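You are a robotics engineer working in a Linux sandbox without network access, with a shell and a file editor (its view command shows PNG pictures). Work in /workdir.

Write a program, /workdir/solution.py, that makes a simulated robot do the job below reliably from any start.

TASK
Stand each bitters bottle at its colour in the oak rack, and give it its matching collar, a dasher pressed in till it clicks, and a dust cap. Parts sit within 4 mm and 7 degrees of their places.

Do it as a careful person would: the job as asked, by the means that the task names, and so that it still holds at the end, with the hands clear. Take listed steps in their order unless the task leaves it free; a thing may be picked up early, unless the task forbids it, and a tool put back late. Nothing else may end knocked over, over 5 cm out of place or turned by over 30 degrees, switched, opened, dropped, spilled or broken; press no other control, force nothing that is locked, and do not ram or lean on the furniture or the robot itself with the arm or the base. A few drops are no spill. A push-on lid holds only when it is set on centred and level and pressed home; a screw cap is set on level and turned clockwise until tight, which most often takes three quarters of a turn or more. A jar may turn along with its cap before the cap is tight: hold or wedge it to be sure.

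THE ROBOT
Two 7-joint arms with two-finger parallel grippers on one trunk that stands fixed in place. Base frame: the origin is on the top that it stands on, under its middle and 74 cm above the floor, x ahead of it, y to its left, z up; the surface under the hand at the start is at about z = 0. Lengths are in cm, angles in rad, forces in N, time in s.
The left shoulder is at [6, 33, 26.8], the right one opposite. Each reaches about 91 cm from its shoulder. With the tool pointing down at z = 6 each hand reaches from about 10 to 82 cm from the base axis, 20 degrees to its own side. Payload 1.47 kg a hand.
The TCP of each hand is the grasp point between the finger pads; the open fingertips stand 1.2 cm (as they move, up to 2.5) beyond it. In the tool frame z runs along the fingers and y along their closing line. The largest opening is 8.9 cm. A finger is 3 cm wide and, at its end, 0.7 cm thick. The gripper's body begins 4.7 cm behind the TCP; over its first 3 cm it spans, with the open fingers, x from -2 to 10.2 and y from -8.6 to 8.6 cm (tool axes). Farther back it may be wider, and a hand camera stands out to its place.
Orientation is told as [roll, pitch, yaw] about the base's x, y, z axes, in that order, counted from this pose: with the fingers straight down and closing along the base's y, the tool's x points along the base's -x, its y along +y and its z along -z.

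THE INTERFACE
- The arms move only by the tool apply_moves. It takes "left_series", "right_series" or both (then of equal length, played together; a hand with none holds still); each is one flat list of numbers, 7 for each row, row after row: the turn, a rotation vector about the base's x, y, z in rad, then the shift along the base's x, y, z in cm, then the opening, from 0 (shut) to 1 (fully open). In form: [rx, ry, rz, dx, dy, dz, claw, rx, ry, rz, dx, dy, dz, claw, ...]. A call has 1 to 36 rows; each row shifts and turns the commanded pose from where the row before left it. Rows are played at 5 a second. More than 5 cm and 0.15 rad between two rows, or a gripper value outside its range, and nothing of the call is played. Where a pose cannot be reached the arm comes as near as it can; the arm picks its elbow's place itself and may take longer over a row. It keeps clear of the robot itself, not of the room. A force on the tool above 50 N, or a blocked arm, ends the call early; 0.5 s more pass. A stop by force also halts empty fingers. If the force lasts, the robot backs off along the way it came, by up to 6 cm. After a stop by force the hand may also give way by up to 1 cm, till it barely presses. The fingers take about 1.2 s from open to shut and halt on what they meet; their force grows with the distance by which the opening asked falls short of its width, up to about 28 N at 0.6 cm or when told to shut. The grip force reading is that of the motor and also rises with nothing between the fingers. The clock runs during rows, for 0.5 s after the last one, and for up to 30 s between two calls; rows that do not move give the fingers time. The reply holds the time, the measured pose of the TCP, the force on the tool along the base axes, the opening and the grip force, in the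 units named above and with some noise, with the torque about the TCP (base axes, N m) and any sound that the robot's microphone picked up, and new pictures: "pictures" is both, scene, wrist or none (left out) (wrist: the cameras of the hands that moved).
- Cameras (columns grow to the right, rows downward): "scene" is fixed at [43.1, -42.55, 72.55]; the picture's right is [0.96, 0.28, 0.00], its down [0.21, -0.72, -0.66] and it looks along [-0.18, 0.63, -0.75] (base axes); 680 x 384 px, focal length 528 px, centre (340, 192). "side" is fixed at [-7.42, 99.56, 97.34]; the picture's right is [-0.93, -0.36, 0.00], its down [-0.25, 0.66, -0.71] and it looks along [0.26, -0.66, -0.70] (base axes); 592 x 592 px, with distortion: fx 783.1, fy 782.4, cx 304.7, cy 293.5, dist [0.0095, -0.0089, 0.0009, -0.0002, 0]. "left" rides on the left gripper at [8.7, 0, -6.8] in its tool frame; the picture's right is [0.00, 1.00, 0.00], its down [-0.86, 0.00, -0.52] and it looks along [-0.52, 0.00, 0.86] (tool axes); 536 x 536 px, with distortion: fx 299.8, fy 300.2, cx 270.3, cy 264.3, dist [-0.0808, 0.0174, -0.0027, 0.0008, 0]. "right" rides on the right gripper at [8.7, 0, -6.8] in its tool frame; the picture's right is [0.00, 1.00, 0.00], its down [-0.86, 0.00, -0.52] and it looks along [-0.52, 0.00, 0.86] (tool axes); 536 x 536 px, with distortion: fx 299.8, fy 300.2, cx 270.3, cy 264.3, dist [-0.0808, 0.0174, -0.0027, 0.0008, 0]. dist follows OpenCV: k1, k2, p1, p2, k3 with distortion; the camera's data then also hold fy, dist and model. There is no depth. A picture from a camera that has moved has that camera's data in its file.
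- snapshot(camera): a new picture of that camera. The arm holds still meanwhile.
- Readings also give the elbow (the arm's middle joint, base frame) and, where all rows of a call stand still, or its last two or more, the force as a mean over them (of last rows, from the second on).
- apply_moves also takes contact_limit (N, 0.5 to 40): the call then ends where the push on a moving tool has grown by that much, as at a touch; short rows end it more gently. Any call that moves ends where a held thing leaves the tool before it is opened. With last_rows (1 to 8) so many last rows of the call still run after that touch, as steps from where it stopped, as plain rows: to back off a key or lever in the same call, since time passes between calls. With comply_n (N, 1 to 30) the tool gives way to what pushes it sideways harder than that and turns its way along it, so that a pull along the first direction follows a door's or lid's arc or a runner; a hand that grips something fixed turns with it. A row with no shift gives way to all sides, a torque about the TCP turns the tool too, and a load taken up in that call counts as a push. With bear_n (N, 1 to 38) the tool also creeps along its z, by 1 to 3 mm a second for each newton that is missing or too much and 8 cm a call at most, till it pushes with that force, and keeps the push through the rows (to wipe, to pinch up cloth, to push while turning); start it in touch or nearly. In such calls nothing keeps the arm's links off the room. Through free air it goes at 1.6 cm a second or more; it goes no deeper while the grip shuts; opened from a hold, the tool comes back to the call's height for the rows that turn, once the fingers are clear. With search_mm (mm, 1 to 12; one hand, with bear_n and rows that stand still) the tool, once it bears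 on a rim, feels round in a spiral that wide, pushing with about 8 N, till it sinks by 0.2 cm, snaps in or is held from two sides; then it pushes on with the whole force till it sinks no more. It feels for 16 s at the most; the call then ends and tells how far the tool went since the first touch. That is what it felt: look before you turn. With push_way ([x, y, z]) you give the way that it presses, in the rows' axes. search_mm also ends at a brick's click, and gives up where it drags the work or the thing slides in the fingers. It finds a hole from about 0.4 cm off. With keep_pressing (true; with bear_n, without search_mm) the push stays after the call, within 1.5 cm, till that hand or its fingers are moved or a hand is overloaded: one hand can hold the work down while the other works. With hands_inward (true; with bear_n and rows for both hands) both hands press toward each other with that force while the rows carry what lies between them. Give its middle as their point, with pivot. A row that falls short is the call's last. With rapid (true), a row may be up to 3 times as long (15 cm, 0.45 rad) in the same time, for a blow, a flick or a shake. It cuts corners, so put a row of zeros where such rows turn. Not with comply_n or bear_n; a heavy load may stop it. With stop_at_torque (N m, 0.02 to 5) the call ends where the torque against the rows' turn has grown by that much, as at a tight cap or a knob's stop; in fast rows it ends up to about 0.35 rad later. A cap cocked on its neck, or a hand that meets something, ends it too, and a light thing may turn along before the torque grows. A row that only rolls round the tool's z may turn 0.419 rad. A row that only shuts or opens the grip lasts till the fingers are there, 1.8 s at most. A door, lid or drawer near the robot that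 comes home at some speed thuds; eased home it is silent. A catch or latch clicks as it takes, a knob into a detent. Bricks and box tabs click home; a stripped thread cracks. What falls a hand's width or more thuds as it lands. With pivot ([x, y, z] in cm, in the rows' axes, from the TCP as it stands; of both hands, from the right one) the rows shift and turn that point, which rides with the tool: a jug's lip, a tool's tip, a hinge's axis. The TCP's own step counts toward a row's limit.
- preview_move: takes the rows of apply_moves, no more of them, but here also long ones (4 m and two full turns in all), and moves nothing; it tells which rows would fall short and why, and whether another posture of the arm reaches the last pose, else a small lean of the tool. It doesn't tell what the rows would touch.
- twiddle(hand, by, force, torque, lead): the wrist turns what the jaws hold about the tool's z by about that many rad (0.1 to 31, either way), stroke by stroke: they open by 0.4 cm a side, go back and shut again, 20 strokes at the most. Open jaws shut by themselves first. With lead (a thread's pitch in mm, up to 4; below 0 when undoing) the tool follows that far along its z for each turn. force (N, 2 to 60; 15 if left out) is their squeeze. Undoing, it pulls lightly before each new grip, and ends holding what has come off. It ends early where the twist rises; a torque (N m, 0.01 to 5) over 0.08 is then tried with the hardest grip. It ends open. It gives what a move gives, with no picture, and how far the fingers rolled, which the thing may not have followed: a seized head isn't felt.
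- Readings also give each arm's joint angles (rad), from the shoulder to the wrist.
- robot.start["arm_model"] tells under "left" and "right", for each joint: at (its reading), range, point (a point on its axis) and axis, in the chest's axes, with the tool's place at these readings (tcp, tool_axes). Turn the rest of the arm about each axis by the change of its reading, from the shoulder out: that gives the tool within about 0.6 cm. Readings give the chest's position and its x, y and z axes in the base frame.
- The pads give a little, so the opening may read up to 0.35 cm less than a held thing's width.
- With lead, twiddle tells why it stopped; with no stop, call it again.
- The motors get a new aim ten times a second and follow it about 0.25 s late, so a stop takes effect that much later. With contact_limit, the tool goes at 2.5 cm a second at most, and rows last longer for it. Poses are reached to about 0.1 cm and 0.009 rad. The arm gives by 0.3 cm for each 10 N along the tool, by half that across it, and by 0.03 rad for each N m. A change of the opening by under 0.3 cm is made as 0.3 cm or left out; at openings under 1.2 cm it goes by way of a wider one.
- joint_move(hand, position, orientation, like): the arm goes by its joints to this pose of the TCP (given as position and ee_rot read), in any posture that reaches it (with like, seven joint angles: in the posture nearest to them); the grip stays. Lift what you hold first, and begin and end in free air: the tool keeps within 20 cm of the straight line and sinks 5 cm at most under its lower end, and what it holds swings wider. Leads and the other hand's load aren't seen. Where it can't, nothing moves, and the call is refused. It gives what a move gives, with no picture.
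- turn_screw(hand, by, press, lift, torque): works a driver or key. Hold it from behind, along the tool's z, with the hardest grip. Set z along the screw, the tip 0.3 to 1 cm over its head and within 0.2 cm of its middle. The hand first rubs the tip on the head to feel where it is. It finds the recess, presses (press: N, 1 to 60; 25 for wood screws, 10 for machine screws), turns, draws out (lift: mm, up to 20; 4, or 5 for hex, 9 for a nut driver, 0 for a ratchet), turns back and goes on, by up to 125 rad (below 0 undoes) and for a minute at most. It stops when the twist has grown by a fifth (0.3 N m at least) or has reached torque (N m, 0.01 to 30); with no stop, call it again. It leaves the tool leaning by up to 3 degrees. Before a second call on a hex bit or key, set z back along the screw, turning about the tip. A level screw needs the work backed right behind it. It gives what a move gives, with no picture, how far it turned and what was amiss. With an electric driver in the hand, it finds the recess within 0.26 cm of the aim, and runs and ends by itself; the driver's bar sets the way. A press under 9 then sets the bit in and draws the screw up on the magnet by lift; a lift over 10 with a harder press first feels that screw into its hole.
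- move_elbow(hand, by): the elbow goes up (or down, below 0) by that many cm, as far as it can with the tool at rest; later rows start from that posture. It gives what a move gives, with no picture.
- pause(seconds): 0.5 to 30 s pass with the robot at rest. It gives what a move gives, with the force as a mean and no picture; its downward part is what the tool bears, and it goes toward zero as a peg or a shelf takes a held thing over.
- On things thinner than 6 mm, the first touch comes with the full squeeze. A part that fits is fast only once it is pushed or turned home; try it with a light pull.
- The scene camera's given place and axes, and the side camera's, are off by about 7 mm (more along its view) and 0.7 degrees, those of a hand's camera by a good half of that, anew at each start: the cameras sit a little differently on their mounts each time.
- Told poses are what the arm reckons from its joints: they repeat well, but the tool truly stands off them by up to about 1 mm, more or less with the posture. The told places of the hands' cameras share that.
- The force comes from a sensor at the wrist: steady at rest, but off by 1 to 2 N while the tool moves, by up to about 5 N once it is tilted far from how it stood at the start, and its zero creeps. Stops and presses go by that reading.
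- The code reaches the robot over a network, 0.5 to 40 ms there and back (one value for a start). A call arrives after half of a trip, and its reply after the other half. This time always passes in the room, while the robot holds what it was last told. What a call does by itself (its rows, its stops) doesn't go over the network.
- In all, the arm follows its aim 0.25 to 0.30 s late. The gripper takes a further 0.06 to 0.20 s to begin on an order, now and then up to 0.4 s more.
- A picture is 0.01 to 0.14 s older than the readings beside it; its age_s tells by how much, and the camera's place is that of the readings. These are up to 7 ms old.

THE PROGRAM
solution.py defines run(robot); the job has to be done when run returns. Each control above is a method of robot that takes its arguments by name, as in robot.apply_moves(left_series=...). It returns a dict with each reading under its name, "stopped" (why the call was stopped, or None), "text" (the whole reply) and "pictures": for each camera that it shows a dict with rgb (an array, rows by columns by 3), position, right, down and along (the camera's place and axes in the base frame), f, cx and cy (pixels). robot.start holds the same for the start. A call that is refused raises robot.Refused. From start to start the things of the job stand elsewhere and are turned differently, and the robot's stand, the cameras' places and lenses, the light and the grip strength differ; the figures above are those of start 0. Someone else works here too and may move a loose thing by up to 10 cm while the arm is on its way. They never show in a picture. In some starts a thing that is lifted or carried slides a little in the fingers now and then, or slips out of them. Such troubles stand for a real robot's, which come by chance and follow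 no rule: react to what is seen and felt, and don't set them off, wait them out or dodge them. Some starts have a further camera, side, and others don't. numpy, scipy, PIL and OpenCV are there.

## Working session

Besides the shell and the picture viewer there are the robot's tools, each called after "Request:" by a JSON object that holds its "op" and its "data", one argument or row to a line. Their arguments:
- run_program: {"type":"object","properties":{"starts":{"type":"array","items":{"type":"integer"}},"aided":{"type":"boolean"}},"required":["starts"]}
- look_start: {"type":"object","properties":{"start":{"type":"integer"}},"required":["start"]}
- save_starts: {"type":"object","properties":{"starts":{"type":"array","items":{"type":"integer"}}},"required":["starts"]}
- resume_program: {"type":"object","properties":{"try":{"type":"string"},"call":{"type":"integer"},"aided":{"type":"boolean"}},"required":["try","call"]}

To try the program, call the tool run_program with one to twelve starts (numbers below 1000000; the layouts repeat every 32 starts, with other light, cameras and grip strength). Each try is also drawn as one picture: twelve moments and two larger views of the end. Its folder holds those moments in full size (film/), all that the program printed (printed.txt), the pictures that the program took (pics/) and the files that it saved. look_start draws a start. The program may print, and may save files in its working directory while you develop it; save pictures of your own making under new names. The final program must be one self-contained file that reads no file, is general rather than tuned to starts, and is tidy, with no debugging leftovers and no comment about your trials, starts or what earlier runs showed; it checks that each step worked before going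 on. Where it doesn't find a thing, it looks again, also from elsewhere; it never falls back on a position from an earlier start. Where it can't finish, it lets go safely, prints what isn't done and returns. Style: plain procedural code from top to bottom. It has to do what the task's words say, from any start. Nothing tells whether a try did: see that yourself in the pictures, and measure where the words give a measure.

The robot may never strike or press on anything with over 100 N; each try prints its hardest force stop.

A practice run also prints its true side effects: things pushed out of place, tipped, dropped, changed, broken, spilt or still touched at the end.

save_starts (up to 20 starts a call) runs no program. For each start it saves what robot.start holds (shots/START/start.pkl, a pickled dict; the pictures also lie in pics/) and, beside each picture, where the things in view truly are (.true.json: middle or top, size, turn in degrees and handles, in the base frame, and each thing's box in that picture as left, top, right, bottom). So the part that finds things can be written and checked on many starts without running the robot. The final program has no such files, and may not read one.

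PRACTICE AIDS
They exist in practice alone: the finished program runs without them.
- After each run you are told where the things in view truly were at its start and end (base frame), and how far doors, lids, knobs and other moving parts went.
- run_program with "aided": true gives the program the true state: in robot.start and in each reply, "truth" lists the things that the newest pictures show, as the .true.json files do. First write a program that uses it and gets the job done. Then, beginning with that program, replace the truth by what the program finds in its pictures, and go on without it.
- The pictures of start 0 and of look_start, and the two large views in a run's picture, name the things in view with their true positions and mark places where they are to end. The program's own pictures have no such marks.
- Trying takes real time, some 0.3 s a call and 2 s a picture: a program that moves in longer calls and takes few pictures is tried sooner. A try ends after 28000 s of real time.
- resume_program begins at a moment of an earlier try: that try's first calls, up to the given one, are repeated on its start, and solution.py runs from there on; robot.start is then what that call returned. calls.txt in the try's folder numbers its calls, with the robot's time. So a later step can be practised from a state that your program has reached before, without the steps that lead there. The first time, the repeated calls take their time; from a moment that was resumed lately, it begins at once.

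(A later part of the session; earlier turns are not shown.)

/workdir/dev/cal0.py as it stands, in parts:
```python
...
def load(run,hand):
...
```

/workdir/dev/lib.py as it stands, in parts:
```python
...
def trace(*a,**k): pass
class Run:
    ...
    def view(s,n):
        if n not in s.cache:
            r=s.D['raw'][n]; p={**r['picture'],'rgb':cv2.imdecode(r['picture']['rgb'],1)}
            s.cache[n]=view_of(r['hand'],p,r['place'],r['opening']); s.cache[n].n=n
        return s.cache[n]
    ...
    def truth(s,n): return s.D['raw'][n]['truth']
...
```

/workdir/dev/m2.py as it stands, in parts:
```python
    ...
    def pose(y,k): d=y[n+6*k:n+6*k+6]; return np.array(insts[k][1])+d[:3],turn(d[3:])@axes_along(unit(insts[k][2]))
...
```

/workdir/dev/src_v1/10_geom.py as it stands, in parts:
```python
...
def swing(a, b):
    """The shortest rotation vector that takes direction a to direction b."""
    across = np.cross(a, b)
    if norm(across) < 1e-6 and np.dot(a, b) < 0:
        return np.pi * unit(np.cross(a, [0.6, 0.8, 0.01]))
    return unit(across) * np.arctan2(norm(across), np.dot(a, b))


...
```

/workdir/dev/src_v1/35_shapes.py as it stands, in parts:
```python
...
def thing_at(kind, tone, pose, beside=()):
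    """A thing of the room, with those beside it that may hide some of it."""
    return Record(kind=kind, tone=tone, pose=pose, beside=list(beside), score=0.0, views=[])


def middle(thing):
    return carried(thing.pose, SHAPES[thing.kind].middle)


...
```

```bash
cd /workdir; sed -i "s/r's(-?\\\\d\\\\.\\\\d\\\\d) d='/r's(-?\\\\d\\\\.\\\\d\\\\d) '/" dev/an.py; grep -n "s(-?" dev/an.py | cut -c1-50; python3 dev/an.py 014_start8 014_start23 014_start14 | cut -c1-190
```

```text
22:            d=np.array(eval(re.search(r' d=(\S+
===== 014_start8
[39|32] survey views0-10 78s wanted {} odd: collar/orange@[40.35,54.83,1.44]a[0.77,0.64,-0.0]s0.62 cap/black@[19.67,30.02,1.1]a[0.0,0.0,-1.0]s0.71 cap/black@[20.41,41.77,0.81]a[1.0,0.06,-0.0
[365|209] examine views34-37 14s True collar/orange@[40.37,54.84,1.48]a[0.77,0.63,0.01]s0.66
[403|230]   ! apply_moves ["left hand out of reach, approached as far as the arm can: row 4 (row 4: the arm would meet the robot's body; s"] w 4.24
[769|483]   ! apply_moves ['stopped in row 17 (left hand): the held thing left the tool; the commanded pose is now the measured one'] w 0.0
[773|483] carry views65-65 4s False z[-0.24,-0.1,-0.97] x[0.89,0.37,-0.26]
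[798|497] look_for views65-69 15s wanted {} odd: cap/black@[19.67,30.02,1.1]a[0.0,0.0,-1.0]s0.71 cap/black@[20.51,41.77,0.83]a[1.0,0.08,-0.03]s0.63
[798|497] try kind=cap colour=yellow attempt=1 part=cap/black@[40.62,54.18,1.1]as0.81
[830|518] sits target=cap/black@[46.9,34.54,13.62]as0.75 d=[0.09,-0.2,-0.03] r=[-0.0,-0.0,0.0]
[851|527] examine views72-75 13s False cap/black@[19.71,30.32,1.1]a[-0.0,0.0,-1.0]s0.61
[879|542] look_for views75-79 20s wanted {} odd: cap/black@[20.41,41.75,0.82]a[0.99,0.08,-0.06]s0.67 cap/black@[19.77,30.18,1.1]a[-0.0,-0.0,-1.0]s0.65
[879|542] try kind=cap colour=orange attempt=1 part=cap/black@[20.41,41.75,0.82]a[0.99,0.08,-0.06]s0.67
[898|551] examine views79-82 13s True cap/black@[20.5,41.79,0.82]a[1.0,0.05,-0.01]s0.64
[903|554] way votes=0.00
[903|554] plan hold=False
[903|554] try kind=cap colour=orange attempt=2 part=cap/black@[19.77,30.18,1.1]a[-0.0,-0.0,-1.0]s0.65
[922|563] examine views82-85 12s False cap/black@[19.81,30.14,1.1]a[-0.0,0.0,-1.0]s0.61
[952|578] look_for views85-89 22s wanted {} odd: cap/black@[20.4,41.78,0.79]a[1.0,0.08,-0.04]s0.70 cap/black@[19.8,30.22,1.1]a[0.0,-0.0,-1.0]s0.69
[952|578] try kind=cap colour=orange attempt=3 part=cap/black@[19.8,30.22,1.1]a[0.0,-0.0,-1.0]s0.69
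[970|587] examine views89-92 12s False cap/black@[19.81,30.15,1.1]a[0.0,0.0,-1.0]s0.61
[1000|602] look_for views92-96 21s wanted {} odd: cap/black@[20.41,41.78,0.8]a[1.0,0.09,-0.04]s0.70 cap/black@[19.76,30.04,1.1]a[0.0,0.0,-1.0]s0.65
[1000|602] try kind=cap colour=orange attempt=4 part=cap/black@[19.76,30.04,1.1]a[0.0,0.0,-1.0]s0.65
[1019|611] examine views96-99 12s True cap/black@[19.79,30.18,1.1]a[0.0,-0.0,-1.0]s0.65
[1024|614] plan hold=None
[1055|630] put_down views100-100 11s [30.03,14.9,2.02]
[1077|642] look_for views100-104 16s wanted {} odd: cap/black@[20.42,41.81,0.78]a[1.0,0.06,0.01]s0.62 cap/black@[29.77,14.75,0.84]a[0.07,-1.0,0.01]s0.76
[1077|642] bring_nearer views99-104 38s None
[1077|642] try kind=cap colour=orange attempt=5 part=cap/black@[29.77,14.75,0.84]a[0.07,-1.0,0.01]s0.76
[1097|651] examine views104-107 13s True cap/black@[29.78,14.79,0.84]a[0.07,-1.0,0.01]s0.73
[1103|654] way votes=1.97
[1139|675] sits target=cap/black@[46.68,41.32,13.76]as0.36 d=[-0.09,0.24,0.11] r=[0.0,0.0,0.0]
[1185|696] examine views113-116 13s True cap/black@[20.46,41.81,0.84]a[1.0,0.06,-0.01]s0.63
[1190|699] way votes=0.00
[1190|699] plan hold=False
[1217|715] put_down views117-117 10s [29.2,14.75,0.83]
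[1238|727] look_for views117-121 15s wanted {} odd: cap/black@[29.81,14.09,0.86]a[-0.7,0.72,-0.0]s0.74
[1238|727] bring_nearer views116-121 37s None
[1238|727] try kind=cap colour=red attempt=1 part=cap/black@[29.81,14.09,0.86]a[-0.7,0.72,-0.0]s0.74
[1260|737] examine views121-124 14s True cap/black@[29.83,14.08,0.85]a[-0.7,0.71,0.01]s0.82
[1260|737] way votes=2.00
[1338|776] inspect views130-133 13s wanted {} odd: 
[1341|778] end 1131 {'red': 4, 'orange': 4, 'yellow': 4, 'green': 4, 'purple': 4}

click N 21.7 elbow zmin 29.31 j3max 2.026 Fmax 25.8 views 133
   truth: view 65 t 778.9 black dust cap [20.3, 41.8, 0.8] -> [40.6, 54.2, 1.1] tilt 0
   truth: view 100 t 1058.6 black dust cap [19.8, 30.1, 1.1] -> [29.8, 14.7, 0.8] tilt 90
   truth: view 117 t 1219.2 black dust cap [47.4, 21.4, 13.7] -> [29.8, 14.1, 0.8] tilt 90
===== 014_start23
[51|35] survey views0-10 85s wanted {} odd: cap/black@[15.94,33.04,0.9]a[0.96,-0.29,0.01]s0.74
[126|69]   ! apply_moves ['stopped in row 5 (left hand): the held thing left the tool; the commanded pose is now the measured one'] w 0.0
[128|69] carry views14-14 1s False z[0.0,0.0,-1.0] x[0.27,-0.96,0.0]
[148|83] look_for views14-18 12s wanted {} odd: cap/black@[15.98,32.95,0.89]a[0.96,-0.27,-0.03]s0.57 bottle/green@[7.95,5.57,2.06]a[0.06,-1.0,-0.03]s0.67
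[148|83] try kind=bottle colour=green attempt=1 part=bottle/green@[7.95,5.57,2.06]a[0.06,-1.0,-0.03]s0.67
[157|89] examine views18-20 5s True bottle/green@[7.97,5.65,2.02]a[0.04,-1.0,-0.03]s0.62
[161|92] plan hold=None
[192|110] bring_nearer views20-24 20s None
[192|110] try kind=bottle colour=green attempt=2 part=bottle/green@[7.97,5.65,2.02]a[0.04,-1.0,-0.03]s0.62
[208|118] examine views24-26 9s True bottle/green@[7.96,5.63,2.02]a[0.04,-1.0,-0.03]s0.64
[208|118] plan hold=None
[220|124] bring_nearer views26-26 8s None
[220|124] try kind=bottle colour=green attempt=3 part=bottle/green@[7.96,5.63,2.02]a[0.04,-1.0,-0.03]s0.64
[236|132] examine views26-28 9s True bottle/green@[7.94,5.64,2.01]a[0.05,-1.0,-0.03]s0.62
[236|132] plan hold=None
[248|138] bring_nearer views28-28 9s None
[248|138] try kind=bottle colour=green attempt=4 part=bottle/green@[7.94,5.64,2.01]a[0.05,-1.0,-0.03]s0.62
[264|146] examine views28-30 9s True bottle/green@[7.95,5.63,2.01]a[0.04,-1.0,-0.03]s0.63
[264|146] plan hold=None
[276|152] bring_nearer views30-30 9s None
[276|152] try kind=bottle colour=green attempt=5 part=bottle/green@[7.95,5.63,2.01]a[0.04,-1.0,-0.03]s0.63
[291|160] examine views30-32 11s True bottle/green@[7.94,5.61,2.0]a[0.05,-1.0,-0.03]s0.65
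[291|160] plan hold=None
[303|166] bring_nearer views32-32 9s None
[303|166] try kind=bottle colour=green attempt=6 part=bottle/green@[7.94,5.61,2.0]a[0.05,-1.0,-0.03]s0.65
[319|174] examine views32-34 9s True bottle/green@[7.96,5.63,2.02]a[0.05,-1.0,-0.03]s0.63
[319|174] plan hold=None
[331|180] bring_nearer views34-34 9s None
[331|180] try kind=bottle colour=green attempt=7 part=bottle/green@[7.96,5.63,2.02]a[0.05,-1.0,-0.03]s0.63
[347|188] examine views34-36 9s True bottle/green@[7.93,5.63,2.01]a[0.04,-1.0,-0.03]s0.65
[347|188] plan hold=None
[359|194] bring_nearer views36-36 8s None
[359|194] try kind=bottle colour=green attempt=8 part=bottle/green@[7.93,5.63,2.01]a[0.04,-1.0,-0.03]s0.65
[374|202] examine views36-38 9s True bottle/green@[7.96,5.64,2.02]a[0.04,-1.0,-0.03]s0.62
[374|202] plan hold=None
[386|208] bring_nearer views38-38 9s None
[386|208] try kind=bottle colour=green attempt=9 part=bottle/green@[7.96,5.64,2.02]a[0.04,-1.0,-0.03]s0.62
[402|216] examine views38-40 9s True bottle/green@[7.95,5.64,2.02]a[0.04,-1.0,-0.03]s0.62
[402|216] plan hold=None
[414|222] bring_nearer views40-40 9s None
[473|256]   ! apply_moves ['stopped in row 5 (left hand): the held thing left the tool; the commanded pose is now the measured one'] w 0.0
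[478|258] pick views43-44 10s False left bottle/orange@[27.92,2.24,5.2]as0.81 w3.41
[502|270] look_for views44-48 15s wanted {} odd: cap/black@[15.98,32.95,0.89]a[0.96,-0.27,-0.03]s0.57 dasher/cork@[30.67,44.44,2.53]as0.29 bottle/green@[7.93,5.59,2.03]a[0.07,-1.0,-0.02]s0.6
[502|270] try kind=bottle colour=orange attempt=1 part=bottle/orange@[27.93,2.2,5.2]as0.72
[566|307] probe kind=bottle number=0 height=0.36 touched=True []
[623|345] grip held=collar/yellow@[47.15,24.81,15.87]a[-0.03,-0.06,1.0]s0.66 local=0.54 d=[-0.4,-0.01,0.42] r=[0.0,-4.0,0.0]
[713|408] probe kind=collar number=12 height=-0.49 touched=True [1.97, 1.96, 1.97, 1.94, 1.96, 1.96, 1.95, 1.92, 1.92, 1.9, 1.9, -0.49]
[1050|652] grip held=cap/black@[47.05,30.84,19.44]a[-0.42,0.23,0.88]s0.45 local=0.35 d=[0.42,-0.0,-0.36] r=[0.0,28.0,-0.0]
[1056|655] grip held=cap/black@[46.1,31.84,19.59]a[0.14,-0.24,0.96]s0.64 local=0.37 d=[-0.63,0.0,0.67] r=[-0.0,-16.0,0.0]
[1059|658] grip held=cap/black@[47.19,30.4,19.56]a[-0.11,0.1,0.99]s0.55 local=0.46 d=[0.61,-0.0,-0.71] r=[0.0,9.0,-0.0]
[1066|664] carry views91-91 7s False z[0.0,-0.0,-1.0] x[0.82,-0.57,0.0]
[1088|669] put_down views91-91 31s [32.21,15.21,1.65]
[1127|699] survey views91-101 31s wanted {} odd: cap/black@[16.02,33.01,0.87]a[0.95,-0.3,-0.07]s0.71 bottle/green@[7.95,5.57,2.06]a[0.07,-1.0,-0.02]s0.64
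[1127|699] try kind=cap colour=orange attempt=1 part=cap/black@[32.08,14.92,1.1]as0.81
[1219|749] inspect views107-110 13s wanted {} odd: cap/black@[16.02,33.01,0.87]a[0.95,-0.3,-0.07]s0.71 bottle/green@[7.95,5.57,2.06]a[0.07,-1.0,-0.02]s0.64
[1260|780] survey views110-120 33s wanted {} odd: cap/black@[16.04,33.01,0.88]a[0.96,-0.29,-0.04]s0.71 bottle/green@[7.96,5.58,2.09]a[0.07,-1.0,-0.01]s0.66
[1278|789] examine views120-123 12s True bottle/green@[7.97,5.62,2.02]a[0.05,-1.0,-0.03]s0.62
[1278|789] plan hold=None
[1288|795] last target=bottle/green@[7.87,5.92,2.02]a[0.05,-1.0,-0.03]s0.57 d=[-0.1,0.3,0.0] r=[0.0,0.0,0.0]
[1314|808]   ! apply_moves ["left hand out of reach, approached as far as the arm can: row 4 (row 4: the arm would meet the robot's body; s"] w 5.35
[1315|808] put_down views124-124 17s [30.05,7.94,-0.1]
[1315|810]   ! apply_moves ["left hand out of reach, approached as far as the arm can: row 1 (row 1: the arm would meet the robot's body; s"] w 5.35
[1341|823] look_for views124-128 18s wanted {} odd: cap/black@[16.02,33.02,0.87]a[0.95,-0.31,0.01]s0.76
[1341|823] bring_nearer views123-128 49s None
[1341|823] try kind=bottle colour=green attempt=1 part=bottle/green@[31.24,8.68,5.2]as0.66
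[1478|907] examine views137-140 15s False cap/black@[15.52,33.33,0.86]a[0.42,-0.91,0.01]s0.04
[1501|920] look_for views140-144 16s wanted {} odd: cap/black@[20.11,38.66,0.86]a[-1.0,0.01,-0.02]s0.69
[1501|920] try kind=cap colour=green attempt=1 part=cap/black@[20.11,38.66,0.86]a[-1.0,0.01,-0.02]s0.69
[1519|929] examine views144-147 13s True cap/black@[20.13,38.73,0.86]a[-1.0,0.0,0.0]s0.69
[1525|932] way votes=2.04
[1525|932] plan hold=None
[1557|948] put_down views148-148 17s [28.84,7.89,0.86]
[1582|960] look_for views148-152 16s wanted {} odd: cap/black@[29.94,8.29,0.87]a[1.0,-0.01,-0.02]s0.70
[1582|960] bring_nearer views147-152 44s None
[1582|960] try kind=cap colour=green attempt=2 part=cap/black@[29.94,8.29,0.87]a[1.0,-0.01,-0.02]s0.70
[1604|970] examine views152-155 14s True cap/black@[29.94,8.34,0.88]a[1.0,-0.0,0.0]s0.81
[1610|973] way votes=2.42
[1657|1013] inspect views158-160 11s wanted {} odd: 
[1662|1015] end 1435 {'red': 4, 'orange': 4, 'yellow': 4, 'green': 4, 'purple': 4}

click N 28.1 elbow zmin 30.1 j3max 2.019 Fmax 31.7 views 160
   truth: view 14 t 133.0 green bitters bottle [7.2, 12.5, 5.2] -> [8.0, 5.6, 2.0] tilt 90
   truth: view 91 t 1095.2 black dust cap [47.7, 11.2, 13.7] -> [32.1, 14.9, 1.1] tilt 0
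   truth: view 124 t 1322.5 green bitters bottle [8.0, 5.6, 2.0] -> [31.3, 8.7, 5.2] tilt 0
   truth: view 137 t 1461.9 black dust cap [16.0, 33.1, 0.9] -> [20.0, 38.8, 0.9] tilt 90
   truth: view 148 t 1563.0 black dust cap [47.7, 11.1, 13.7] -> [30.0, 8.3, 0.9] tilt 90
===== 014_start14
[40|32] survey views0-10 69s wanted {} odd: cap/black@[21.04,37.65,0.83]a[0.13,-0.99,-0.0]s0.68
[432|250] grip held=dasher/cork@[46.37,0.55,17.06]as0.70 local=0.35 d=[-0.08,-0.01,0.43] r=[-0.0,0.0,0.0]
[621|395] grip held=dasher/cork@[46.51,26.94,17.94]a[0.48,0.13,0.87]s0.50 local=0.41 d=[-0.34,0.01,-0.37] r=[-0.0,-29.0,0.0]
[626|398] grip held=dasher/cork@[47.02,27.01,18.68]a[0.15,0.0,0.99]s0.66 local=0.54 d=[0.68,0.0,-0.9] r=[-0.0,-8.0,-0.0]
[632|404] carry views55-55 5s False z[0.0,0.0,-1.0] x[0.83,-0.57,0.0]
[636|410] carry views55-55 3s False z[0.0,0.0,-1.0] x[0.83,-0.57,0.0]
[658|415] put_down views55-55 19s [30.92,16.06,4.44]
[698|445] survey views55-65 37s wanted {} odd: cap/black@[21.09,37.55,0.86]a[0.13,-0.99,-0.05]s0.71 dasher/cork@[51.61,23.72,1.48]a[-0.31,-0.73,0.6]s0.29
[698|445] try kind=dasher colour=red attempt=1 part=dasher/cork@[51.61,23.72,1.48]a[-0.31,-0.73,0.6]s0.29
[734|457] look_for views65-69 24s wanted {} odd: cap/black@[21.09,37.55,0.86]a[0.13,-0.99,-0.05]s0.71 dasher/cork@[48.61,-6.19,1.48]a[-0.34,-0.74,0.58]s0.34
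[734|457] try kind=dasher colour=red attempt=2 part=dasher/cork@[48.61,-6.19,1.48]a[-0.34,-0.74,0.58]s0.34
[757|466] examine views69-72 14s False dasher/cork@[48.75,-5.65,1.28]a[0.31,-0.95,0.03]s0.09
[784|478] look_for views72-76 18s wanted {} odd: cap/black@[21.09,37.55,0.86]a[0.13,-0.99,-0.05]s0.71 dasher/cork@[18.26,-28.68,1.49]a[0.48,0.67,0.57]s0.43
[784|478] try kind=dasher colour=red attempt=3 part=dasher/cork@[18.26,-28.68,1.49]a[0.48,0.67,0.57]s0.43
[802|491] examine views76-79 14s False dasher/cork@[18.52,-28.03,1.49]a[-0.35,-0.75,0.56]s0.05
[820|507] look_for views79-83 16s wanted {('dasher', 'cork'): 1} odd: cap/black@[21.09,37.55,0.86]a[0.13,-0.99,-0.05]s0.71
[863|537] survey views83-93 34s wanted {} odd: cap/black@[21.07,37.52,0.85]a[0.11,-0.99,-0.09]s0.69 dasher/cork@[50.87,6.11,1.2]a[0.56,0.6,-0.57]s0.42
[863|537] try kind=dasher colour=red attempt=4 part=dasher/cork@[50.87,6.11,1.2]a[0.56,0.6,-0.57]s0.42
[863|537] plan hold=None
[899|554] bring_nearer views93-97 23s None
[899|554] try kind=dasher colour=red attempt=5 part=dasher/cork@[50.87,6.11,1.2]a[0.56,0.6,-0.57]s0.42
[911|559] plan hold=None
[925|564] bring_nearer views97-97 9s None
[925|564] try kind=dasher colour=red attempt=6 part=dasher/cork@[50.87,6.11,1.2]a[0.56,0.6,-0.57]s0.42
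[929|566] plan hold=None
[936|569] bring_nearer views97-97 6s None
[936|569] try kind=dasher colour=red attempt=7 part=dasher/cork@[50.87,6.11,1.2]a[0.56,0.6,-0.57]s0.42
[941|571] plan hold=None
[948|574] bring_nearer views97-97 6s None
[948|574] try kind=dasher colour=red attempt=8 part=dasher/cork@[50.87,6.11,1.2]a[0.56,0.6,-0.57]s0.42
[952|576] plan hold=None
[960|579] bring_nearer views97-97 6s None
[960|579] try kind=dasher colour=red attempt=9 part=dasher/cork@[50.87,6.11,1.2]a[0.56,0.6,-0.57]s0.42
[964|581] plan hold=None
[971|584] bring_nearer views97-97 6s None
[1061|639] grip held=cap/black@[46.09,14.14,19.15]a[-0.15,0.09,0.98]s0.60 local=0.46 d=[-0.34,-0.0,0.41] r=[0.0,10.0,-0.0]
[1136|689] probe kind=cap number=10 height=0.10 touched=True [1.43, 1.46, 1.42, 1.46, 1.44, 1.43, 1.44, 1.41, 1.45, 0.1]
[1139|692] sits target=cap/black@[46.39,14.16,13.66]as0.58 d=[-0.18,0.29,0.01] r=[0.0,0.0,0.0]
[1164|706] seat target=dasher/cork@[46.76,20.41,12.33]as0.73 d=[0.25,0.1,-0.01] r=[-0.0,-0.0,0.0]
[1173|711] sits target=cap/black@[46.78,20.4,13.63]as0.71 d=[0.26,0.1,-0.02] r=[0.0,0.0,0.0]
[1193|720] sits target=cap/black@[46.74,20.31,13.75]as0.73 d=[0.23,0.01,0.1] r=[0.0,0.0,0.0]
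[1193|720] inspect views112-115 12s wanted {} odd: cap/black@[21.07,37.52,0.85]a[0.11,-0.99,-0.09]s0.69 dasher/cork@[50.87,6.11,1.2]a[0.56,0.6,-0.57]s0.42
[1230|750] survey views115-125 31s wanted {} odd: cap/black@[21.07,37.5,0.83]a[0.12,-0.99,-0.11]s0.71 dasher/cork@[50.87,6.11,1.2]a[0.56,0.6,-0.57]s0.42
[1230|750] plan hold=None
[1245|755] bring_nearer views125-125 11s None
[1245|755] try kind=dasher colour=red attempt=1 part=dasher/cork@[50.87,6.11,1.2]a[0.56,0.6,-0.57]s0.42
[1249|757] plan hold=None
[1257|760] bring_nearer views125-125 6s None
[1257|760] try kind=dasher colour=red attempt=2 part=dasher/cork@[50.87,6.11,1.2]a[0.56,0.6,-0.57]s0.42
[1261|762] plan hold=None
[1268|765] bring_nearer views125-125 6s None
[1268|765] try kind=dasher colour=red attempt=3 part=dasher/cork@[50.87,6.11,1.2]a[0.56,0.6,-0.57]s0.42
[1273|767] plan hold=None
[1280|770] bring_nearer views125-125 6s None
[1280|770] try kind=dasher colour=red attempt=4 part=dasher/cork@[50.87,6.11,1.2]a[0.56,0.6,-0.57]s0.42
[1285|772] plan hold=None
[1292|775] bring_nearer views125-125 6s None
[1292|775] try kind=dasher colour=red attempt=5 part=dasher/cork@[50.87,6.11,1.2]a[0.56,0.6,-0.57]s0.42
[1296|777] plan hold=None
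[1304|780] bring_nearer views125-125 6s None
[1304|780] try kind=dasher colour=red attempt=6 part=dasher/cork@[50.87,6.11,1.2]a[0.56,0.6,-0.57]s0.42
[1308|782] plan hold=None
[1316|785] bring_nearer views125-125 6s None
[1316|785] try kind=dasher colour=red attempt=7 part=dasher/cork@[50.87,6.11,1.2]a[0.56,0.6,-0.57]s0.42
[1320|787] plan hold=None
[1328|790] bring_nearer views125-125 6s None
[1328|790] try kind=dasher colour=red attempt=8 part=dasher/cork@[50.87,6.11,1.2]a[0.56,0.6,-0.57]s0.42
[1332|792] plan hold=None
[1339|795] bring_nearer views125-125 6s None
[1339|795] try kind=dasher colour=red attempt=9 part=dasher/cork@[50.87,6.11,1.2]a[0.56,0.6,-0.57]s0.42
[1344|797] plan hold=None
[1351|800] bring_nearer views125-125 6s None
[1377|811] sits target=cap/black@[46.73,20.3,13.73]as0.73 d=[0.22,-0.0,0.08] r=[0.0,-0.0,0.0]
[1377|811] inspect views125-128 16s wanted {} odd: cap/black@[21.07,37.5,0.83]a[0.12,-0.99,-0.11]s0.71 dasher/cork@[50.87,6.11,1.2]a[0.56,0.6,-0.57]s0.42
[1422|844] survey views128-138 39s wanted {} odd: cap/black@[21.06,37.54,0.85]a[0.13,-0.98,-0.13]s0.70 dasher/cork@[50.87,6.11,1.2]a[0.56,0.6,-0.57]s0.42
[1422|844] plan hold=None
[1438|849] bring_nearer views138-138 11s None
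[1438|849] try kind=dasher colour=red attempt=1 part=dasher/cork@[50.87,6.11,1.2]a[0.56,0.6,-0.57]s0.42
[1442|851] plan hold=None
[1449|854] bring_nearer views138-138 6s None
[1449|854] try kind=dasher colour=red attempt=2 part=dasher/cork@[50.87,6.11,1.2]a[0.56,0.6,-0.57]s0.42
[1454|856] plan hold=None
[1461|859] bring_nearer views138-138 7s None
[1461|859] try kind=dasher colour=red attempt=3 part=dasher/cork@[50.87,6.11,1.2]a[0.56,0.6,-0.57]s0.42
[1466|861] plan hold=None
[1473|864] bring_nearer views138-138 7s None
[1473|864] try kind=dasher colour=red attempt=4 part=dasher/cork@[50.87,6.11,1.2]a[0.56,0.6,-0.57]s0.42
[1478|866] plan hold=None
[1485|869] bring_nearer views138-138 6s None
[1485|869] try kind=dasher colour=red attempt=5 part=dasher/cork@[50.87,6.11,1.2]a[0.56,0.6,-0.57]s0.42
[1489|871] plan hold=None
[1497|874] bring_nearer views138-138 6s None
[1497|874] try kind=dasher colour=red attempt=6 part=dasher/cork@[50.87,6.11,1.2]a[0.56,0.6,-0.57]s0.42
[1501|876] plan hold=None
[1509|879] bring_nearer views138-138 7s None
[1509|879] try kind=dasher colour=red attempt=7 part=dasher/cork@[50.87,6.11,1.2]a[0.56,0.6,-0.57]s0.42
[1513|881] plan hold=None
[1521|884] bring_nearer views138-138 6s None
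[1521|884] try kind=dasher colour=red attempt=8 part=dasher/cork@[50.87,6.11,1.2]a[0.56,0.6,-0.57]s0.42
[1525|886] plan hold=None
[1533|889] bring_nearer views138-138 7s None
[1533|889] try kind=dasher colour=red attempt=9 part=dasher/cork@[50.87,6.11,1.2]a[0.56,0.6,-0.57]s0.42
[1537|891] plan hold=None
[1545|894] bring_nearer views138-138 6s None
[1571|905] sits target=cap/black@[46.73,20.29,13.76]as0.73 d=[0.22,-0.01,0.11] r=[-0.0,0.0,0.0]
[1571|905] inspect views138-141 16s wanted {} odd: cap/black@[21.06,37.54,0.85]a[0.13,-0.98,-0.13]s0.70 dasher/cork@[50.87,6.11,1.2]a[0.56,0.6,-0.57]s0.42
[1575|907] end 1376 {'red': 2, 'orange': 4, 'yellow': 4, 'green': 4, 'purple': 4}

click N 27.2 elbow zmin 43.5 j3max 1.632 Fmax 29.9 views 141
```

```bash
cd /workdir; cat > dev/an.py <<'E'
#!/usr/bin/env python3
import sys,pickle,re,glob,numpy as np
np.set_printoptions(precision=2,suppress=True,linewidth=200)
def short(l):
    l=re.sub(r'(-?\d+\.\d\d+)',lambda m:f'{float(m[1]):.1f}' if abs(float(m[1]))>=1 else m[1],l)
    for a,b in (('/black',''),('/cork',''),('wanted {} ',''),('odd: ',''),("left hand out of reach, approached as far as the arm can: ",'SHORT '),('apply_moves ',''),('; the commanded pose is now the measured one',''),('-0.0,','0,'),('0.0,','0,'),('kind=',''),('colour=',''),('attempt=','#'),('part=',''),('target=',''),('held=',''),('views','v')): l=l.replace(a,b) if a not in('-0.0,','0.0,') else re.sub(r'(?<![\d.])'+a.replace('.','\\.'),b,l)
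    return l
for pat in sys.argv[1:]:
  for run in sorted(glob.glob('/workdir/runs/'+pat)):
    print('=====',run.split('/')[-1])
    L=open(run+'/trace.txt').read().split('\n'); prev=0; N=[]; seen={}; skipped=0
    for l in L:
        b=l.split('] ',1)[-1]; tag=b.split(' ')[0]; show=True
        if tag=='try': show='attempt=0' not in l
        elif tag=='plan': show='None' in l or 'False' in l
        elif tag=='carry': show='False' in l
        elif tag=='examine': show='False' in l
        elif tag=='way': show=float(l.split('=')[-1])<0.5
        elif tag=='push': show=False; prev=eval(re.search(r'force=(\S+)',l)[1])[2]
        elif b.startswith('  jm') or tag in('bring_nearer','inspect'): show=False
        elif tag=='pick': show='True' not in l or 'right' in l
        elif tag=='probe':
            show=False; n=int(re.search(r'number=(\d+)',l)[1]); h=float(re.search(r'height=(\S+)',l)[1])
            if n: N.append(round(h,2))
            if (h<0.5 and (n or abs(h)>0.25)) or n==15: show=True; l+=f' {N[:2]}'; N=[]
        elif tag in('grip','seat','sits','last'):
            d=np.array(eval(re.search(r' d=(\S+)',l)[1])); r=np.array(eval(re.search(r' r=(\S+)',l)[1])); s=float(re.search(r's(-?\d\.\d\d) ',l)[1])
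            show=abs(d).max()>(0.19 if tag=='grip' else 0.29) or abs(r).max()>3 or s<0.33
        elif tag=='press': show='True' not in l
        elif 'heard: snap' in l or 'preview' in l: show=False
        if show:
            key=re.sub(r'[-\d.]+','',b)[:70] if tag not in('grip','probe','survey') else l; seen[key]=seen.get(key,0)+1
            if seen[key]<=2: print(short(l)[:185])
            else: skipped+=1
    try: D=pickle.load(open(run+'/log.pkl','rb'))
    except Exception: continue
    S=D['state']; print('skipped',skipped,'click N',prev,'elbow zmin',S[:,11].min(),'Fmax',np.linalg.norm(S[:,5:8],axis=1).max().round(1),'views',len(D['raw']))
E
python3 dev/an.py 014_start16 014_start28 014_start6
```

```text
===== 014_start16
[48|33] survey v0-10 83s wanted {('cup', 'copper'): 2} cap@[16.4,25.4,0.86]a[1.0,-0.04,-0.01]s0.70 cap@[15.4,27.6,0.84]a[-0.97,0.24,0.01]s0.67
[285|163] sits collar/purple@[47.0,1.9,9.9]as0.65 d=[-0.21,-0.3,0.02] r=[0,0,0.0]
[339|196] grip collar/yellow@[46.3,15.5,15.9]a[-0.05,-0.06,1.0]s0.64 local=0.54 d=[-0.41,0,0.4] r=[0,-4.0,0.0]
[447|272] probe collar number=14 height=-0.52 touched=True [1.9, 1.9]
[881|560] examine v67-70 15s False cap@[16.4,25.3,0.84]a[1.0,-0.1,-0.02]s0.58
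[904|572] look_for v70-74 16s wanted {('cup', 'copper'): 2} cap@[15.4,27.5,0.84]a[-0.99,0.1,0.0]s0.73 cap@[16.4,25.4,0.84]a[1.0,-0.04,-0.02]s0.68
[904|572] try cap orange #1 cap@[15.4,27.5,0.84]a[-0.99,0.1,0.0]s0.73
[921|581] examine v74-77 11s False cap@[15.1,27.0,0.88]a[-0.07,1.0,-0.01]s0.56
[942|593] look_for v77-81 15s wanted {('cup', 'copper'): 2} cap@[16.3,25.4,0.82]a[1.0,-0.07,-0.05]s0.65 cap@[15.5,27.5,0.84]a[-1.0,0.06,0.01]s0.71
[942|593] try cap orange #2 cap@[15.5,27.5,0.84]a[-1.0,0.06,0.01]s0.71
[1299|784] try cap red #1 cap@[15.3,27.5,0.83]a[-0.99,0.16,0.01]s0.71
[1337|805] try cap red #2 cap@[15.3,27.5,0.82]a[-0.98,0.2,0.02]s0.68
[1709|1012] survey v210-220 31s cap@[16.3,25.3,0.82]a[0.99,-0.14,-0.06]s0.69 cap@[15.3,27.5,0.85]a[-1.0,0.06,0.01]s0.71
[1735|1021] way votes=0.27
[1735|1021] plan hold=False
[1735|1023]   ! ['SHORT row 10 (row 10: joint 2, 4 at its end (1 is at the s'] w 3.1
[1760|1032] way votes=0.00
[1760|1032] plan hold=False
[1961|1144] last cap@[15.5,27.1,0.86]a[-0.4,0.92,0.04]s0.47 d=[0.3,0.4,0.0] r=[0,0,0.0]
[1970|1150] pick v242-243 10s False left cap@[15.4,27.1,0.82]a[-0.32,0.95,0.01]s0.45 w2.3
[1993|1162] look_for v243-247 15s cap@[16.3,25.3,0.82]a[0.99,-0.1,-0.04]s0.69 cap@[15.1,28.1,0.83]a[-0.99,0.15,0.03]s0.77
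[2011|1171] plan hold=None
[2100|1217] plan hold=None
[2350|1342] last cap@[15.3,27.9,0.85]a[0.07,1.0,-0.05]s0.49 d=[0,0.4,0.0] r=[0,0,0.0]
[2358|1348] pick v274-275 10s False left cap@[15.3,27.8,0.84]a[0.06,1.0,-0.06]s0.50 w2.3
[2384|1360] look_for v275-279 17s cap@[16.2,25.3,0.81]a[-0.97,0.23,0.03]s0.67 cap@[15.3,29.9,0.86]a[-0.97,-0.25,0.02]s0.73
[2516|1438] put_down v289-289 13s [30.1,-0.95,0.81]
[2666|1523] survey v302-312 29s cap@[15.2,29.9,0.84]a[-0.98,-0.19,0.0]s0.81
[3036|1784] end 2291 {'red': 4, 'orange': 3, 'yellow': 4, 'green': 4, 'purple': 4}

skipped 111 click N 26.8 elbow zmin 15.59 Fmax 29.7 views 345
===== 014_start28
[40|32] survey v0-10 71s wanted {('cup', 'copper'): 1} collar/orange@[35.5,49.6,1.5]a[0.29,0.73,0.62]s0.68 cap@[18.5,42.5,0.83]a[-0.95,0.32,0.01]s0.65 cap@[17.8,40.7,0.84]a[-0.44,-0.9,-
[245|142] probe bottle number=2 height=0.00 touched=True [2.0, 0.0]
[305|179] grip collar/green@[47.2,17.9,16.0]a[-0.03,-0.06,1.0]s0.67 local=0.57 d=[-0.3,0,0.3] r=[0,-4.0,-0.0]
[320|188] probe collar number=1 height=-0.28 touched=True [-0.28]
[439|257] grip collar/red@[46.7,37.6,16.6]as0.65 local=0.65 d=[-0.08,0,-0.25] r=[0,-2.0,0.0]
[696|434] seat bottle/red@[46.7,37.2,6.5]as0.70 d=[-0.16,-0.31,0.06] r=[0,0,0.0]
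[715|448] probe dasher number=2 height=0.12 touched=True [1.2, 0.12]
[737|497] plan hold=None
[737|497] try cap purple #1 cap@[20.9,19.6,2.9]as0.80
[773|548] plan hold=None
[773|548] try cap green #1 cap@[18.8,24.5,1.1]as0.80
[798|562] grip cap@[46.6,18.1,18.9]a[-0.16,0.08,0.98]s0.61 local=0.45 d=[-0.46,0,0.66] r=[0,10.0,-0.0]
[906|639] probe cap number=15 height=1.4 touched=True [1.4, 1.4]
[919|645] put_down v70-70 10s [30.0,10.0,-0.06]
[960|675] survey v70-80 34s cap@[18.5,42.5,0.82]a[-0.95,0.31,0.0]s0.67 cap@[17.8,40.7,0.82]a[-0.48,-0.88,-0.01]s0.70
[960|675] try cap green #2 cap@[30.4,9.7,1.1]as0.81
[1007|727] try cap yellow #1 cap@[17.8,40.7,0.82]a[-0.48,-0.88,-0.01]s0.70
[1022|735]   ! ['SHORT row 15 (row 15: joint 2, 4 at its end (1 is at the s'] w 3.1
[1037|741] way votes=0.00
[1037|741] plan hold=False
[1037|741] try cap yellow #2 cap@[18.5,42.5,0.82]a[-0.95,0.31,0.0]s0.67
[1092|770] try cap yellow #3 cap@[15.1,30.4,1.1]as0.81
[1127|855]   ! ["right hand out of reach, approached as far as the arm can: row 2 (row 2: the arm would meet the robot's body; "] w 3.1
[1131|857] pick v93-94 12s False right cap@[15.1,30.5,1.1]as0.79 w3.1
[1164|872] look_for v94-98 22s cap@[18.5,42.5,0.82]a[-0.96,0.3,0.01]s0.68 cap@[17.8,40.8,0.84]a[0.47,0.88,-0.04]s0.66
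[1164|872] try cap yellow #4 cap@[15.2,30.5,1.1]as0.82
[1237|1095] examine v98-101 17s False cap@[18.5,42.6,0.82]a[-0.95,0.32,0.0]s0.60
[1266|1110] look_for v101-105 20s cap@[17.8,40.7,0.83]a[0.48,0.88,-0.03]s0.63 cap@[18.5,42.5,0.85]a[-0.95,0.31,0.01]s0.71
[1285|1119] examine v105-108 13s False cap@[18.5,42.6,0.83]a[-0.94,0.33,0.01]s0.62
[1398|1204] try cap orange #1 cap@[18.5,42.6,0.85]a[-0.94,0.34,0.01]s0.63
[1429|1216] try cap orange #2 cap@[17.8,40.8,0.82]a[0.48,0.88,-0.02]s0.63
[1440|1224]   ! ['SHORT row 15 (row 15: joint 2, 4 at its end (1 is at the s'] w 3.1
[1487|1246] put_down v125-125 12s [29.2,10.7,0.77]
[1580|1327] try cap red #1 cap@[18.5,42.7,0.83]a[-0.95,0.3,-0.01]s0.62
[1660|1367] look_for v139-143 15s cap@[30.0,10.0,0.91]a[0.71,0.71,-0.01]s0.72
[1660|1367] try cap red #2 cap@[30.0,10.0,0.91]a[0.71,0.71,-0.01]s0.72
[1706|1390] seat dasher@[47.3,37.7,12.4]as0.39 d=[0.42,-0.1,0.04] r=[0,0,0.0]
[1732|1410] seat dasher@[47.2,37.7,12.4]as0.50 d=[0.41,-0.1,0.02] r=[0,0,0.0]
[1744|1417] probe cap number=5 height=0.26 touched=True [1.8, 1.8]
[1748|1420] sits cap@[46.6,37.5,13.7]as0.39 d=[-0.26,-0.36,0.08] r=[0,0,0.0]
[1834|1472] survey v156-166 35s 
[2146|2591] survey v169-179 30s 
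[2396|3664] end 3098 {'red': 4, 'orange': 4, 'yellow': 3, 'green': 4, 'purple': 4}

skipped 59 click N 16.0 elbow zmin 15.8 Fmax 29.3 views 182
===== 014_start6
[39|32] survey v0-10 80s wanted {('cup', 'copper'): 1} cap@[19.2,15.6,0.82]a[-0.99,0.14,0.03]s0.73 cap@[20.4,32.5,0.78]a[0.94,0.34,-0.03]s0.56 dasher@[24.5,38.8,1.5]a[0.8,-0.24,0.55]s0.
[143|79] probe bottle number=2 height=0.02 touched=True [2.2, 0.02]
[236|137] grip bottle/red@[43.7,-1.9,12.3]as0.68 local=0.52 d=[-0.46,0,0.31] r=[0,-1.0,0.0]
[236|137] seat rack/oak@[44.7,11.0,1.7]as0.31 d=[0.02,0.04,-0.0] r=[0,0,-0.0]
[264|157] seat rack/oak@[44.7,11.0,1.7]as0.31 d=[0.01,0.02,-0.0] r=[0,0,0.0]
[349|220] probe bottle number=15 height=1.8 touched=True [1.8, 1.8]
[361|226] put_down v27-27 9s [29.9,-4.0,-0.32]
[406|259] survey v27-37 34s cap@[19.2,15.5,0.79]a[-1.0,0.09,0.01]s0.74 cap@[20.4,32.5,0.75]a[0.95,0.3,-0.07]s0.57 dasher@[24.5,38.8,1.5]a[0.82,-0.15,0.55]s0.45
[406|259] try bottle red #1 bottle/red@[29.2,-4.0,5.2]as0.62
[438|274] grip bottle/red@[43.5,-2.1,12.1]as0.65 local=0.52 d=[-0.22,0,0.27] r=[0,1.0,-0.0]
[471|295] grip collar/purple@[44.5,24.6,15.9]a[-0.04,-0.06,1.0]s0.74 local=0.66 d=[-0.39,0,0.41] r=[0,-4.0,0.0]
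[507|320] probe collar number=4 height=-0.40 touched=True [2.0, 2.0]
[869|563] seat bottle/red@[42.9,-2.5,6.4]as0.28 d=[-0.39,-0.4,0.0] r=[0,0,0.0]
[876|569] carry v73-73 6s False z[0,0,-1.0] x[0.82,-0.57,0.0]
[898|574] put_down v73-73 24s [30.7,16.2,3.0]
[936|604] survey v73-83 34s cap@[19.2,15.5,0.77]a[-1.0,0.09,0.01]s0.74 cap@[20.4,32.5,0.74]a[0.94,0.32,-0.07]s0.61 dasher@[31.0,15.6,3.3]a[0.6,-0.57,0.56]s0.51
[936|604] try dasher red #1 dasher@[31.0,15.6,3.3]a[0.6,-0.57,0.56]s0.51
[1133|724] examine v98-101 14s False cap@[19.4,15.5,0.79]a[-1.0,0.07,0.01]s0.58
[1156|736] look_for v101-105 16s cap@[20.4,32.5,0.78]a[0.95,0.32,-0.05]s0.66 cap@[19.2,15.5,0.85]a[-0.98,0.21,-0.0]s0.71
[1156|736] try cap orange #1 cap@[19.2,15.5,0.85]a[-0.98,0.21,-0.0]s0.71
[1177|746] examine v105-108 14s False cap@[19.2,15.5,0.81]a[-0.98,0.17,0.01]s0.61
[1203|758] look_for v108-112 17s cap@[20.4,32.5,0.81]a[0.94,0.33,-0.02]s0.66 cap@[19.4,15.5,0.85]a[-1.0,0.06,0.06]s0.68
[1203|758] try cap orange #2 cap@[19.4,15.5,0.85]a[-1.0,0.06,0.06]s0.68
[1272|794] plan hold=None
[1642|962] try cap red #1 cap@[20.5,32.5,0.79]a[-0.93,-0.36,0.05]s0.69
[1696|986] try cap red #2 cap@[20.4,32.5,0.8]a[-0.94,-0.34,0.04]s0.69
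[2179|1217] survey v237-247 30s cap@[19.2,15.5,0.81]a[-1.0,0.08,-0.01]s0.75 cap@[20.3,32.4,0.77]a[-0.95,-0.31,0.05]s0.62
[2208|1231] plan hold=None
[2234|1243] way votes=0.00
[2234|1243] plan hold=False
[2292|1275] way votes=0.00
[2292|1275] plan hold=False
[2506|1386] look_for v278-282 17s cap@[30.1,-3.9,0.8]a[0,-1.0,-0.01]s0.71
[2598|1430] end 1996 {'red': 4, 'orange': 4, 'yellow': 4, 'green': 4, 'purple': 4}

skipped 59 click N 25.4 elbow zmin 23.91 Fmax 30.5 views 291
```

```bash
cd /workdir; cat > dev/t10.py <<'E'
exec(open('/workdir/dev/lib.py').read())
for run in sorted(glob.glob('/workdir/runs/014_*')):
    R=Run(run.split('/')[-1]); last=None
    for e in R.D['ev']:
        if e[0]!='grip': continue
        v=R.view(e[1]); A=v.tool[:3,:3]; was=thing_at(e[2],e[3],e[5]); got=thing_at(e[2],e[3],e[4])
        m=[x for x in R.truth(e[1]) or [] if e[2] in x['name'] and norm(middle(was)-x['centre'])<2]
        d=(middle(got)-middle(was))@A; r=np.degrees(swing(was.pose[:3,2],got.pose[:3,2])@A)[1]
        t=(m[0]['centre']-middle(was))@A if m else np.zeros(3)
        if abs(d).max()>0.17 or abs(t).max()>0.17 or (m and m[0]['tilt']>2) or abs(r)>3:
            print(run[-7:],e[1],e[2],'meas',d.round(2),round(r),'true',t.round(2) if m else None,m[0]['tilt'] if m else '','w',R.D['raw'][e[1]]['opening'],'slant',round(np.degrees(np.arccos(-A[2,2]))))
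E
python3 dev/t10.py
```

```text
/workdir/dev/t10.py:11: RuntimeWarning: invalid value encountered in arccos
  print(run[-7:],e[1],e[2],'meas',d.round(2),round(r),'true',t.round(2) if m else None,m[0]['tilt'] if m else '','w',R.D['raw'][e[1]]['opening'],'slant',round(np.degrees(np.arccos(-A[2,2]))))
Traceback (most recent call last):
  File "/workdir/dev/t10.py", line 11, in <module>
    print(run[-7:],e[1],e[2],'meas',d.round(2),round(r),'true',t.round(2) if m else None,m[0]['tilt'] if m else '','w',R.D['raw'][e[1]]['opening'],'slant',round(np.degrees(np.arccos(-A[2,2]))))
                                                                                                                                                           ~~~~~^^^^^^^^^^^^^^^^^^^^^^^^^^^^^^^^
ValueError: cannot convert float NaN to integer
```

```bash
cd /workdir; sed -i 's/np.arccos(-A\[2,2\])/np.arccos(min(1,-A[2,2]))/' dev/t10.py; python3 dev/t10.py
```

```text
start14 38 collar meas [-0.04 -0.   -0.02] 0 true [-0.01 -0.01 -0.03] 180 w 2.85 slant 0
start14 41 dasher meas [-0.08 -0.01  0.43] 0 true None  w 2.55 slant 0
start14 53 dasher meas [-0.34  0.01 -0.37] -29 true None  w 2.59 slant 0
start14 54 dasher meas [ 0.68  0.   -0.9 ] -8 true None  w 2.59 slant 29
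start14 104 cap meas [-0.34 -0.    0.41] 10 true [ 0.21 -0.05 -0.2 ] 0 w 1.63 slant 30
start14 105 cap meas [ 0.    0.   -0.03] 1 true [ 0.59 -0.01 -0.64] 10 w 1.63 slant 40
start14 106 cap meas [ 0.    0.   -0.03] 1 true [ 0.52 -0.03 -0.6 ] 10 w 1.63 slant 40
start14 107 cap meas [ 0.01  0.   -0.03] 1 true [ 0.49 -0.03 -0.6 ] 10 w 1.63 slant 40
start16 11 bottle meas [-0.01 -0.01  0.04] 0 true [ 0.21 -0.17 -0.05] 0 w 2.04 slant 0
start16 17 bottle meas [0.   0.   0.06] 0 true [ 0.22  0.01 -0.08] 0 w 2.04 slant 0
start16 26 collar meas [-0.04 -0.    0.01] -1 true [ 0.19 -0.03 -0.03] 0 w 2.83 slant 0
start16 32 collar meas [-0.41 -0.    0.4 ] -4 true [ 0.14 -0.11 -0.08] 0 w 2.88 slant 0
start16 33 collar meas [ 0.02 -0.   -0.02] 1 true [ 0.5  -0.01 -0.43] 3 w 2.88 slant 4
start16 34 collar meas [ 0.04 -0.   -0.05] 0 true [ 0.53  0.01 -0.41] 2 w 2.88 slant 4
start16 35 collar meas [ 0.05 -0.   -0.05] -1 true [ 0.55 -0.03 -0.4 ] 1 w 2.88 slant 4
start23 58 collar meas [-0.4  -0.01  0.42] -4 true [ 0.02 -0.08 -0.  ] 0 w 2.88 slant 0
start23 59 collar meas [ 0.05 -0.01 -0.06] 1 true [ 0.43  0.   -0.42] 3 w 2.88 slant 4
start23 60 collar meas [ 0.04 -0.01 -0.05] -1 true [ 0.38  0.03 -0.41] 2 w 2.88 slant 4
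start23 61 collar meas [ 0.06 -0.   -0.07] -1 true [ 0.4   0.02 -0.4 ] 1 w 2.88 slant 4
start23 88 cap meas [ 0.42 -0.   -0.36] 28 true [0.03 0.   0.02] 0 w 1.68 slant 30
start23 89 cap meas [-0.63  0.    0.67] -16 true [-0.36 -0.03  0.21] 25 w 1.63 slant 58
start23 90 cap meas [ 0.61 -0.   -0.71] 9 true [ 0.27 -0.01 -0.46] 9 w 1.63 slant 42
start28 29 collar meas [-0.3 -0.   0.3] -4 true [0.06 0.03 0.  ] 0 w 2.88 slant 0
start28 41 collar meas [-0.08  0.   -0.25] -2 true [ 0.    0.02 -0.3 ] 1 w 2.85 slant 0
start28 65 cap meas [-0.46  0.    0.66] 10 true [ 0.11 -0.01 -0.01] 1 w 1.67 slant 30
start28 66 cap meas [-0.   -0.   -0.03] 1 true [ 0.57  0.02 -0.65] 10 w 1.67 slant 40
start28 67 cap meas [-0.   -0.   -0.03] 1 true [ 0.54 -0.03 -0.63] 10 w 1.67 slant 40
start28 68 cap meas [ 0.   -0.   -0.03] 1 true [ 0.56 -0.03 -0.7 ] 10 w 1.67 slant 40
start28 69 cap meas [-0.   -0.   -0.03] 1 true [ 0.53 -0.02 -0.64] 10 w 1.67 slant 40
_start6 23 bottle meas [-0.46  0.    0.31] -1 true [-0.01  0.03 -0.03] 1 w 1.99 slant 0
_start6 24 bottle meas [ 0.03  0.01 -0.05] 0 true [ 0.49  0.01 -0.39] 2 w 1.99 slant 1
_start6 25 bottle meas [ 0.03  0.01 -0.03] 1 true [ 0.51  0.04 -0.4 ] 2 w 1.99 slant 1
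_start6 26 bottle meas [ 0.04  0.01 -0.03] 1 true [ 0.55 -0.03 -0.31] 2 w 1.99 slant 1
_start6 38 bottle meas [-0.22  0.    0.27] 1 true [ 0.   -0.04 -0.07] 0 w 1.99 slant 0
_start6 41 collar meas [-0.39  0.    0.41] -4 true [0.05 0.01 0.02] 0 w 2.87 slant 0
_start6 42 collar meas [ 0.05  0.   -0.05] -1 true [ 0.4  -0.08 -0.4 ] 2 w 2.87 slant 4
_start8 59 cap meas [ 0.01  0.   -0.13] 0 true [ 0.07  0.04 -0.17] 1 w 1.64 slant 15
```

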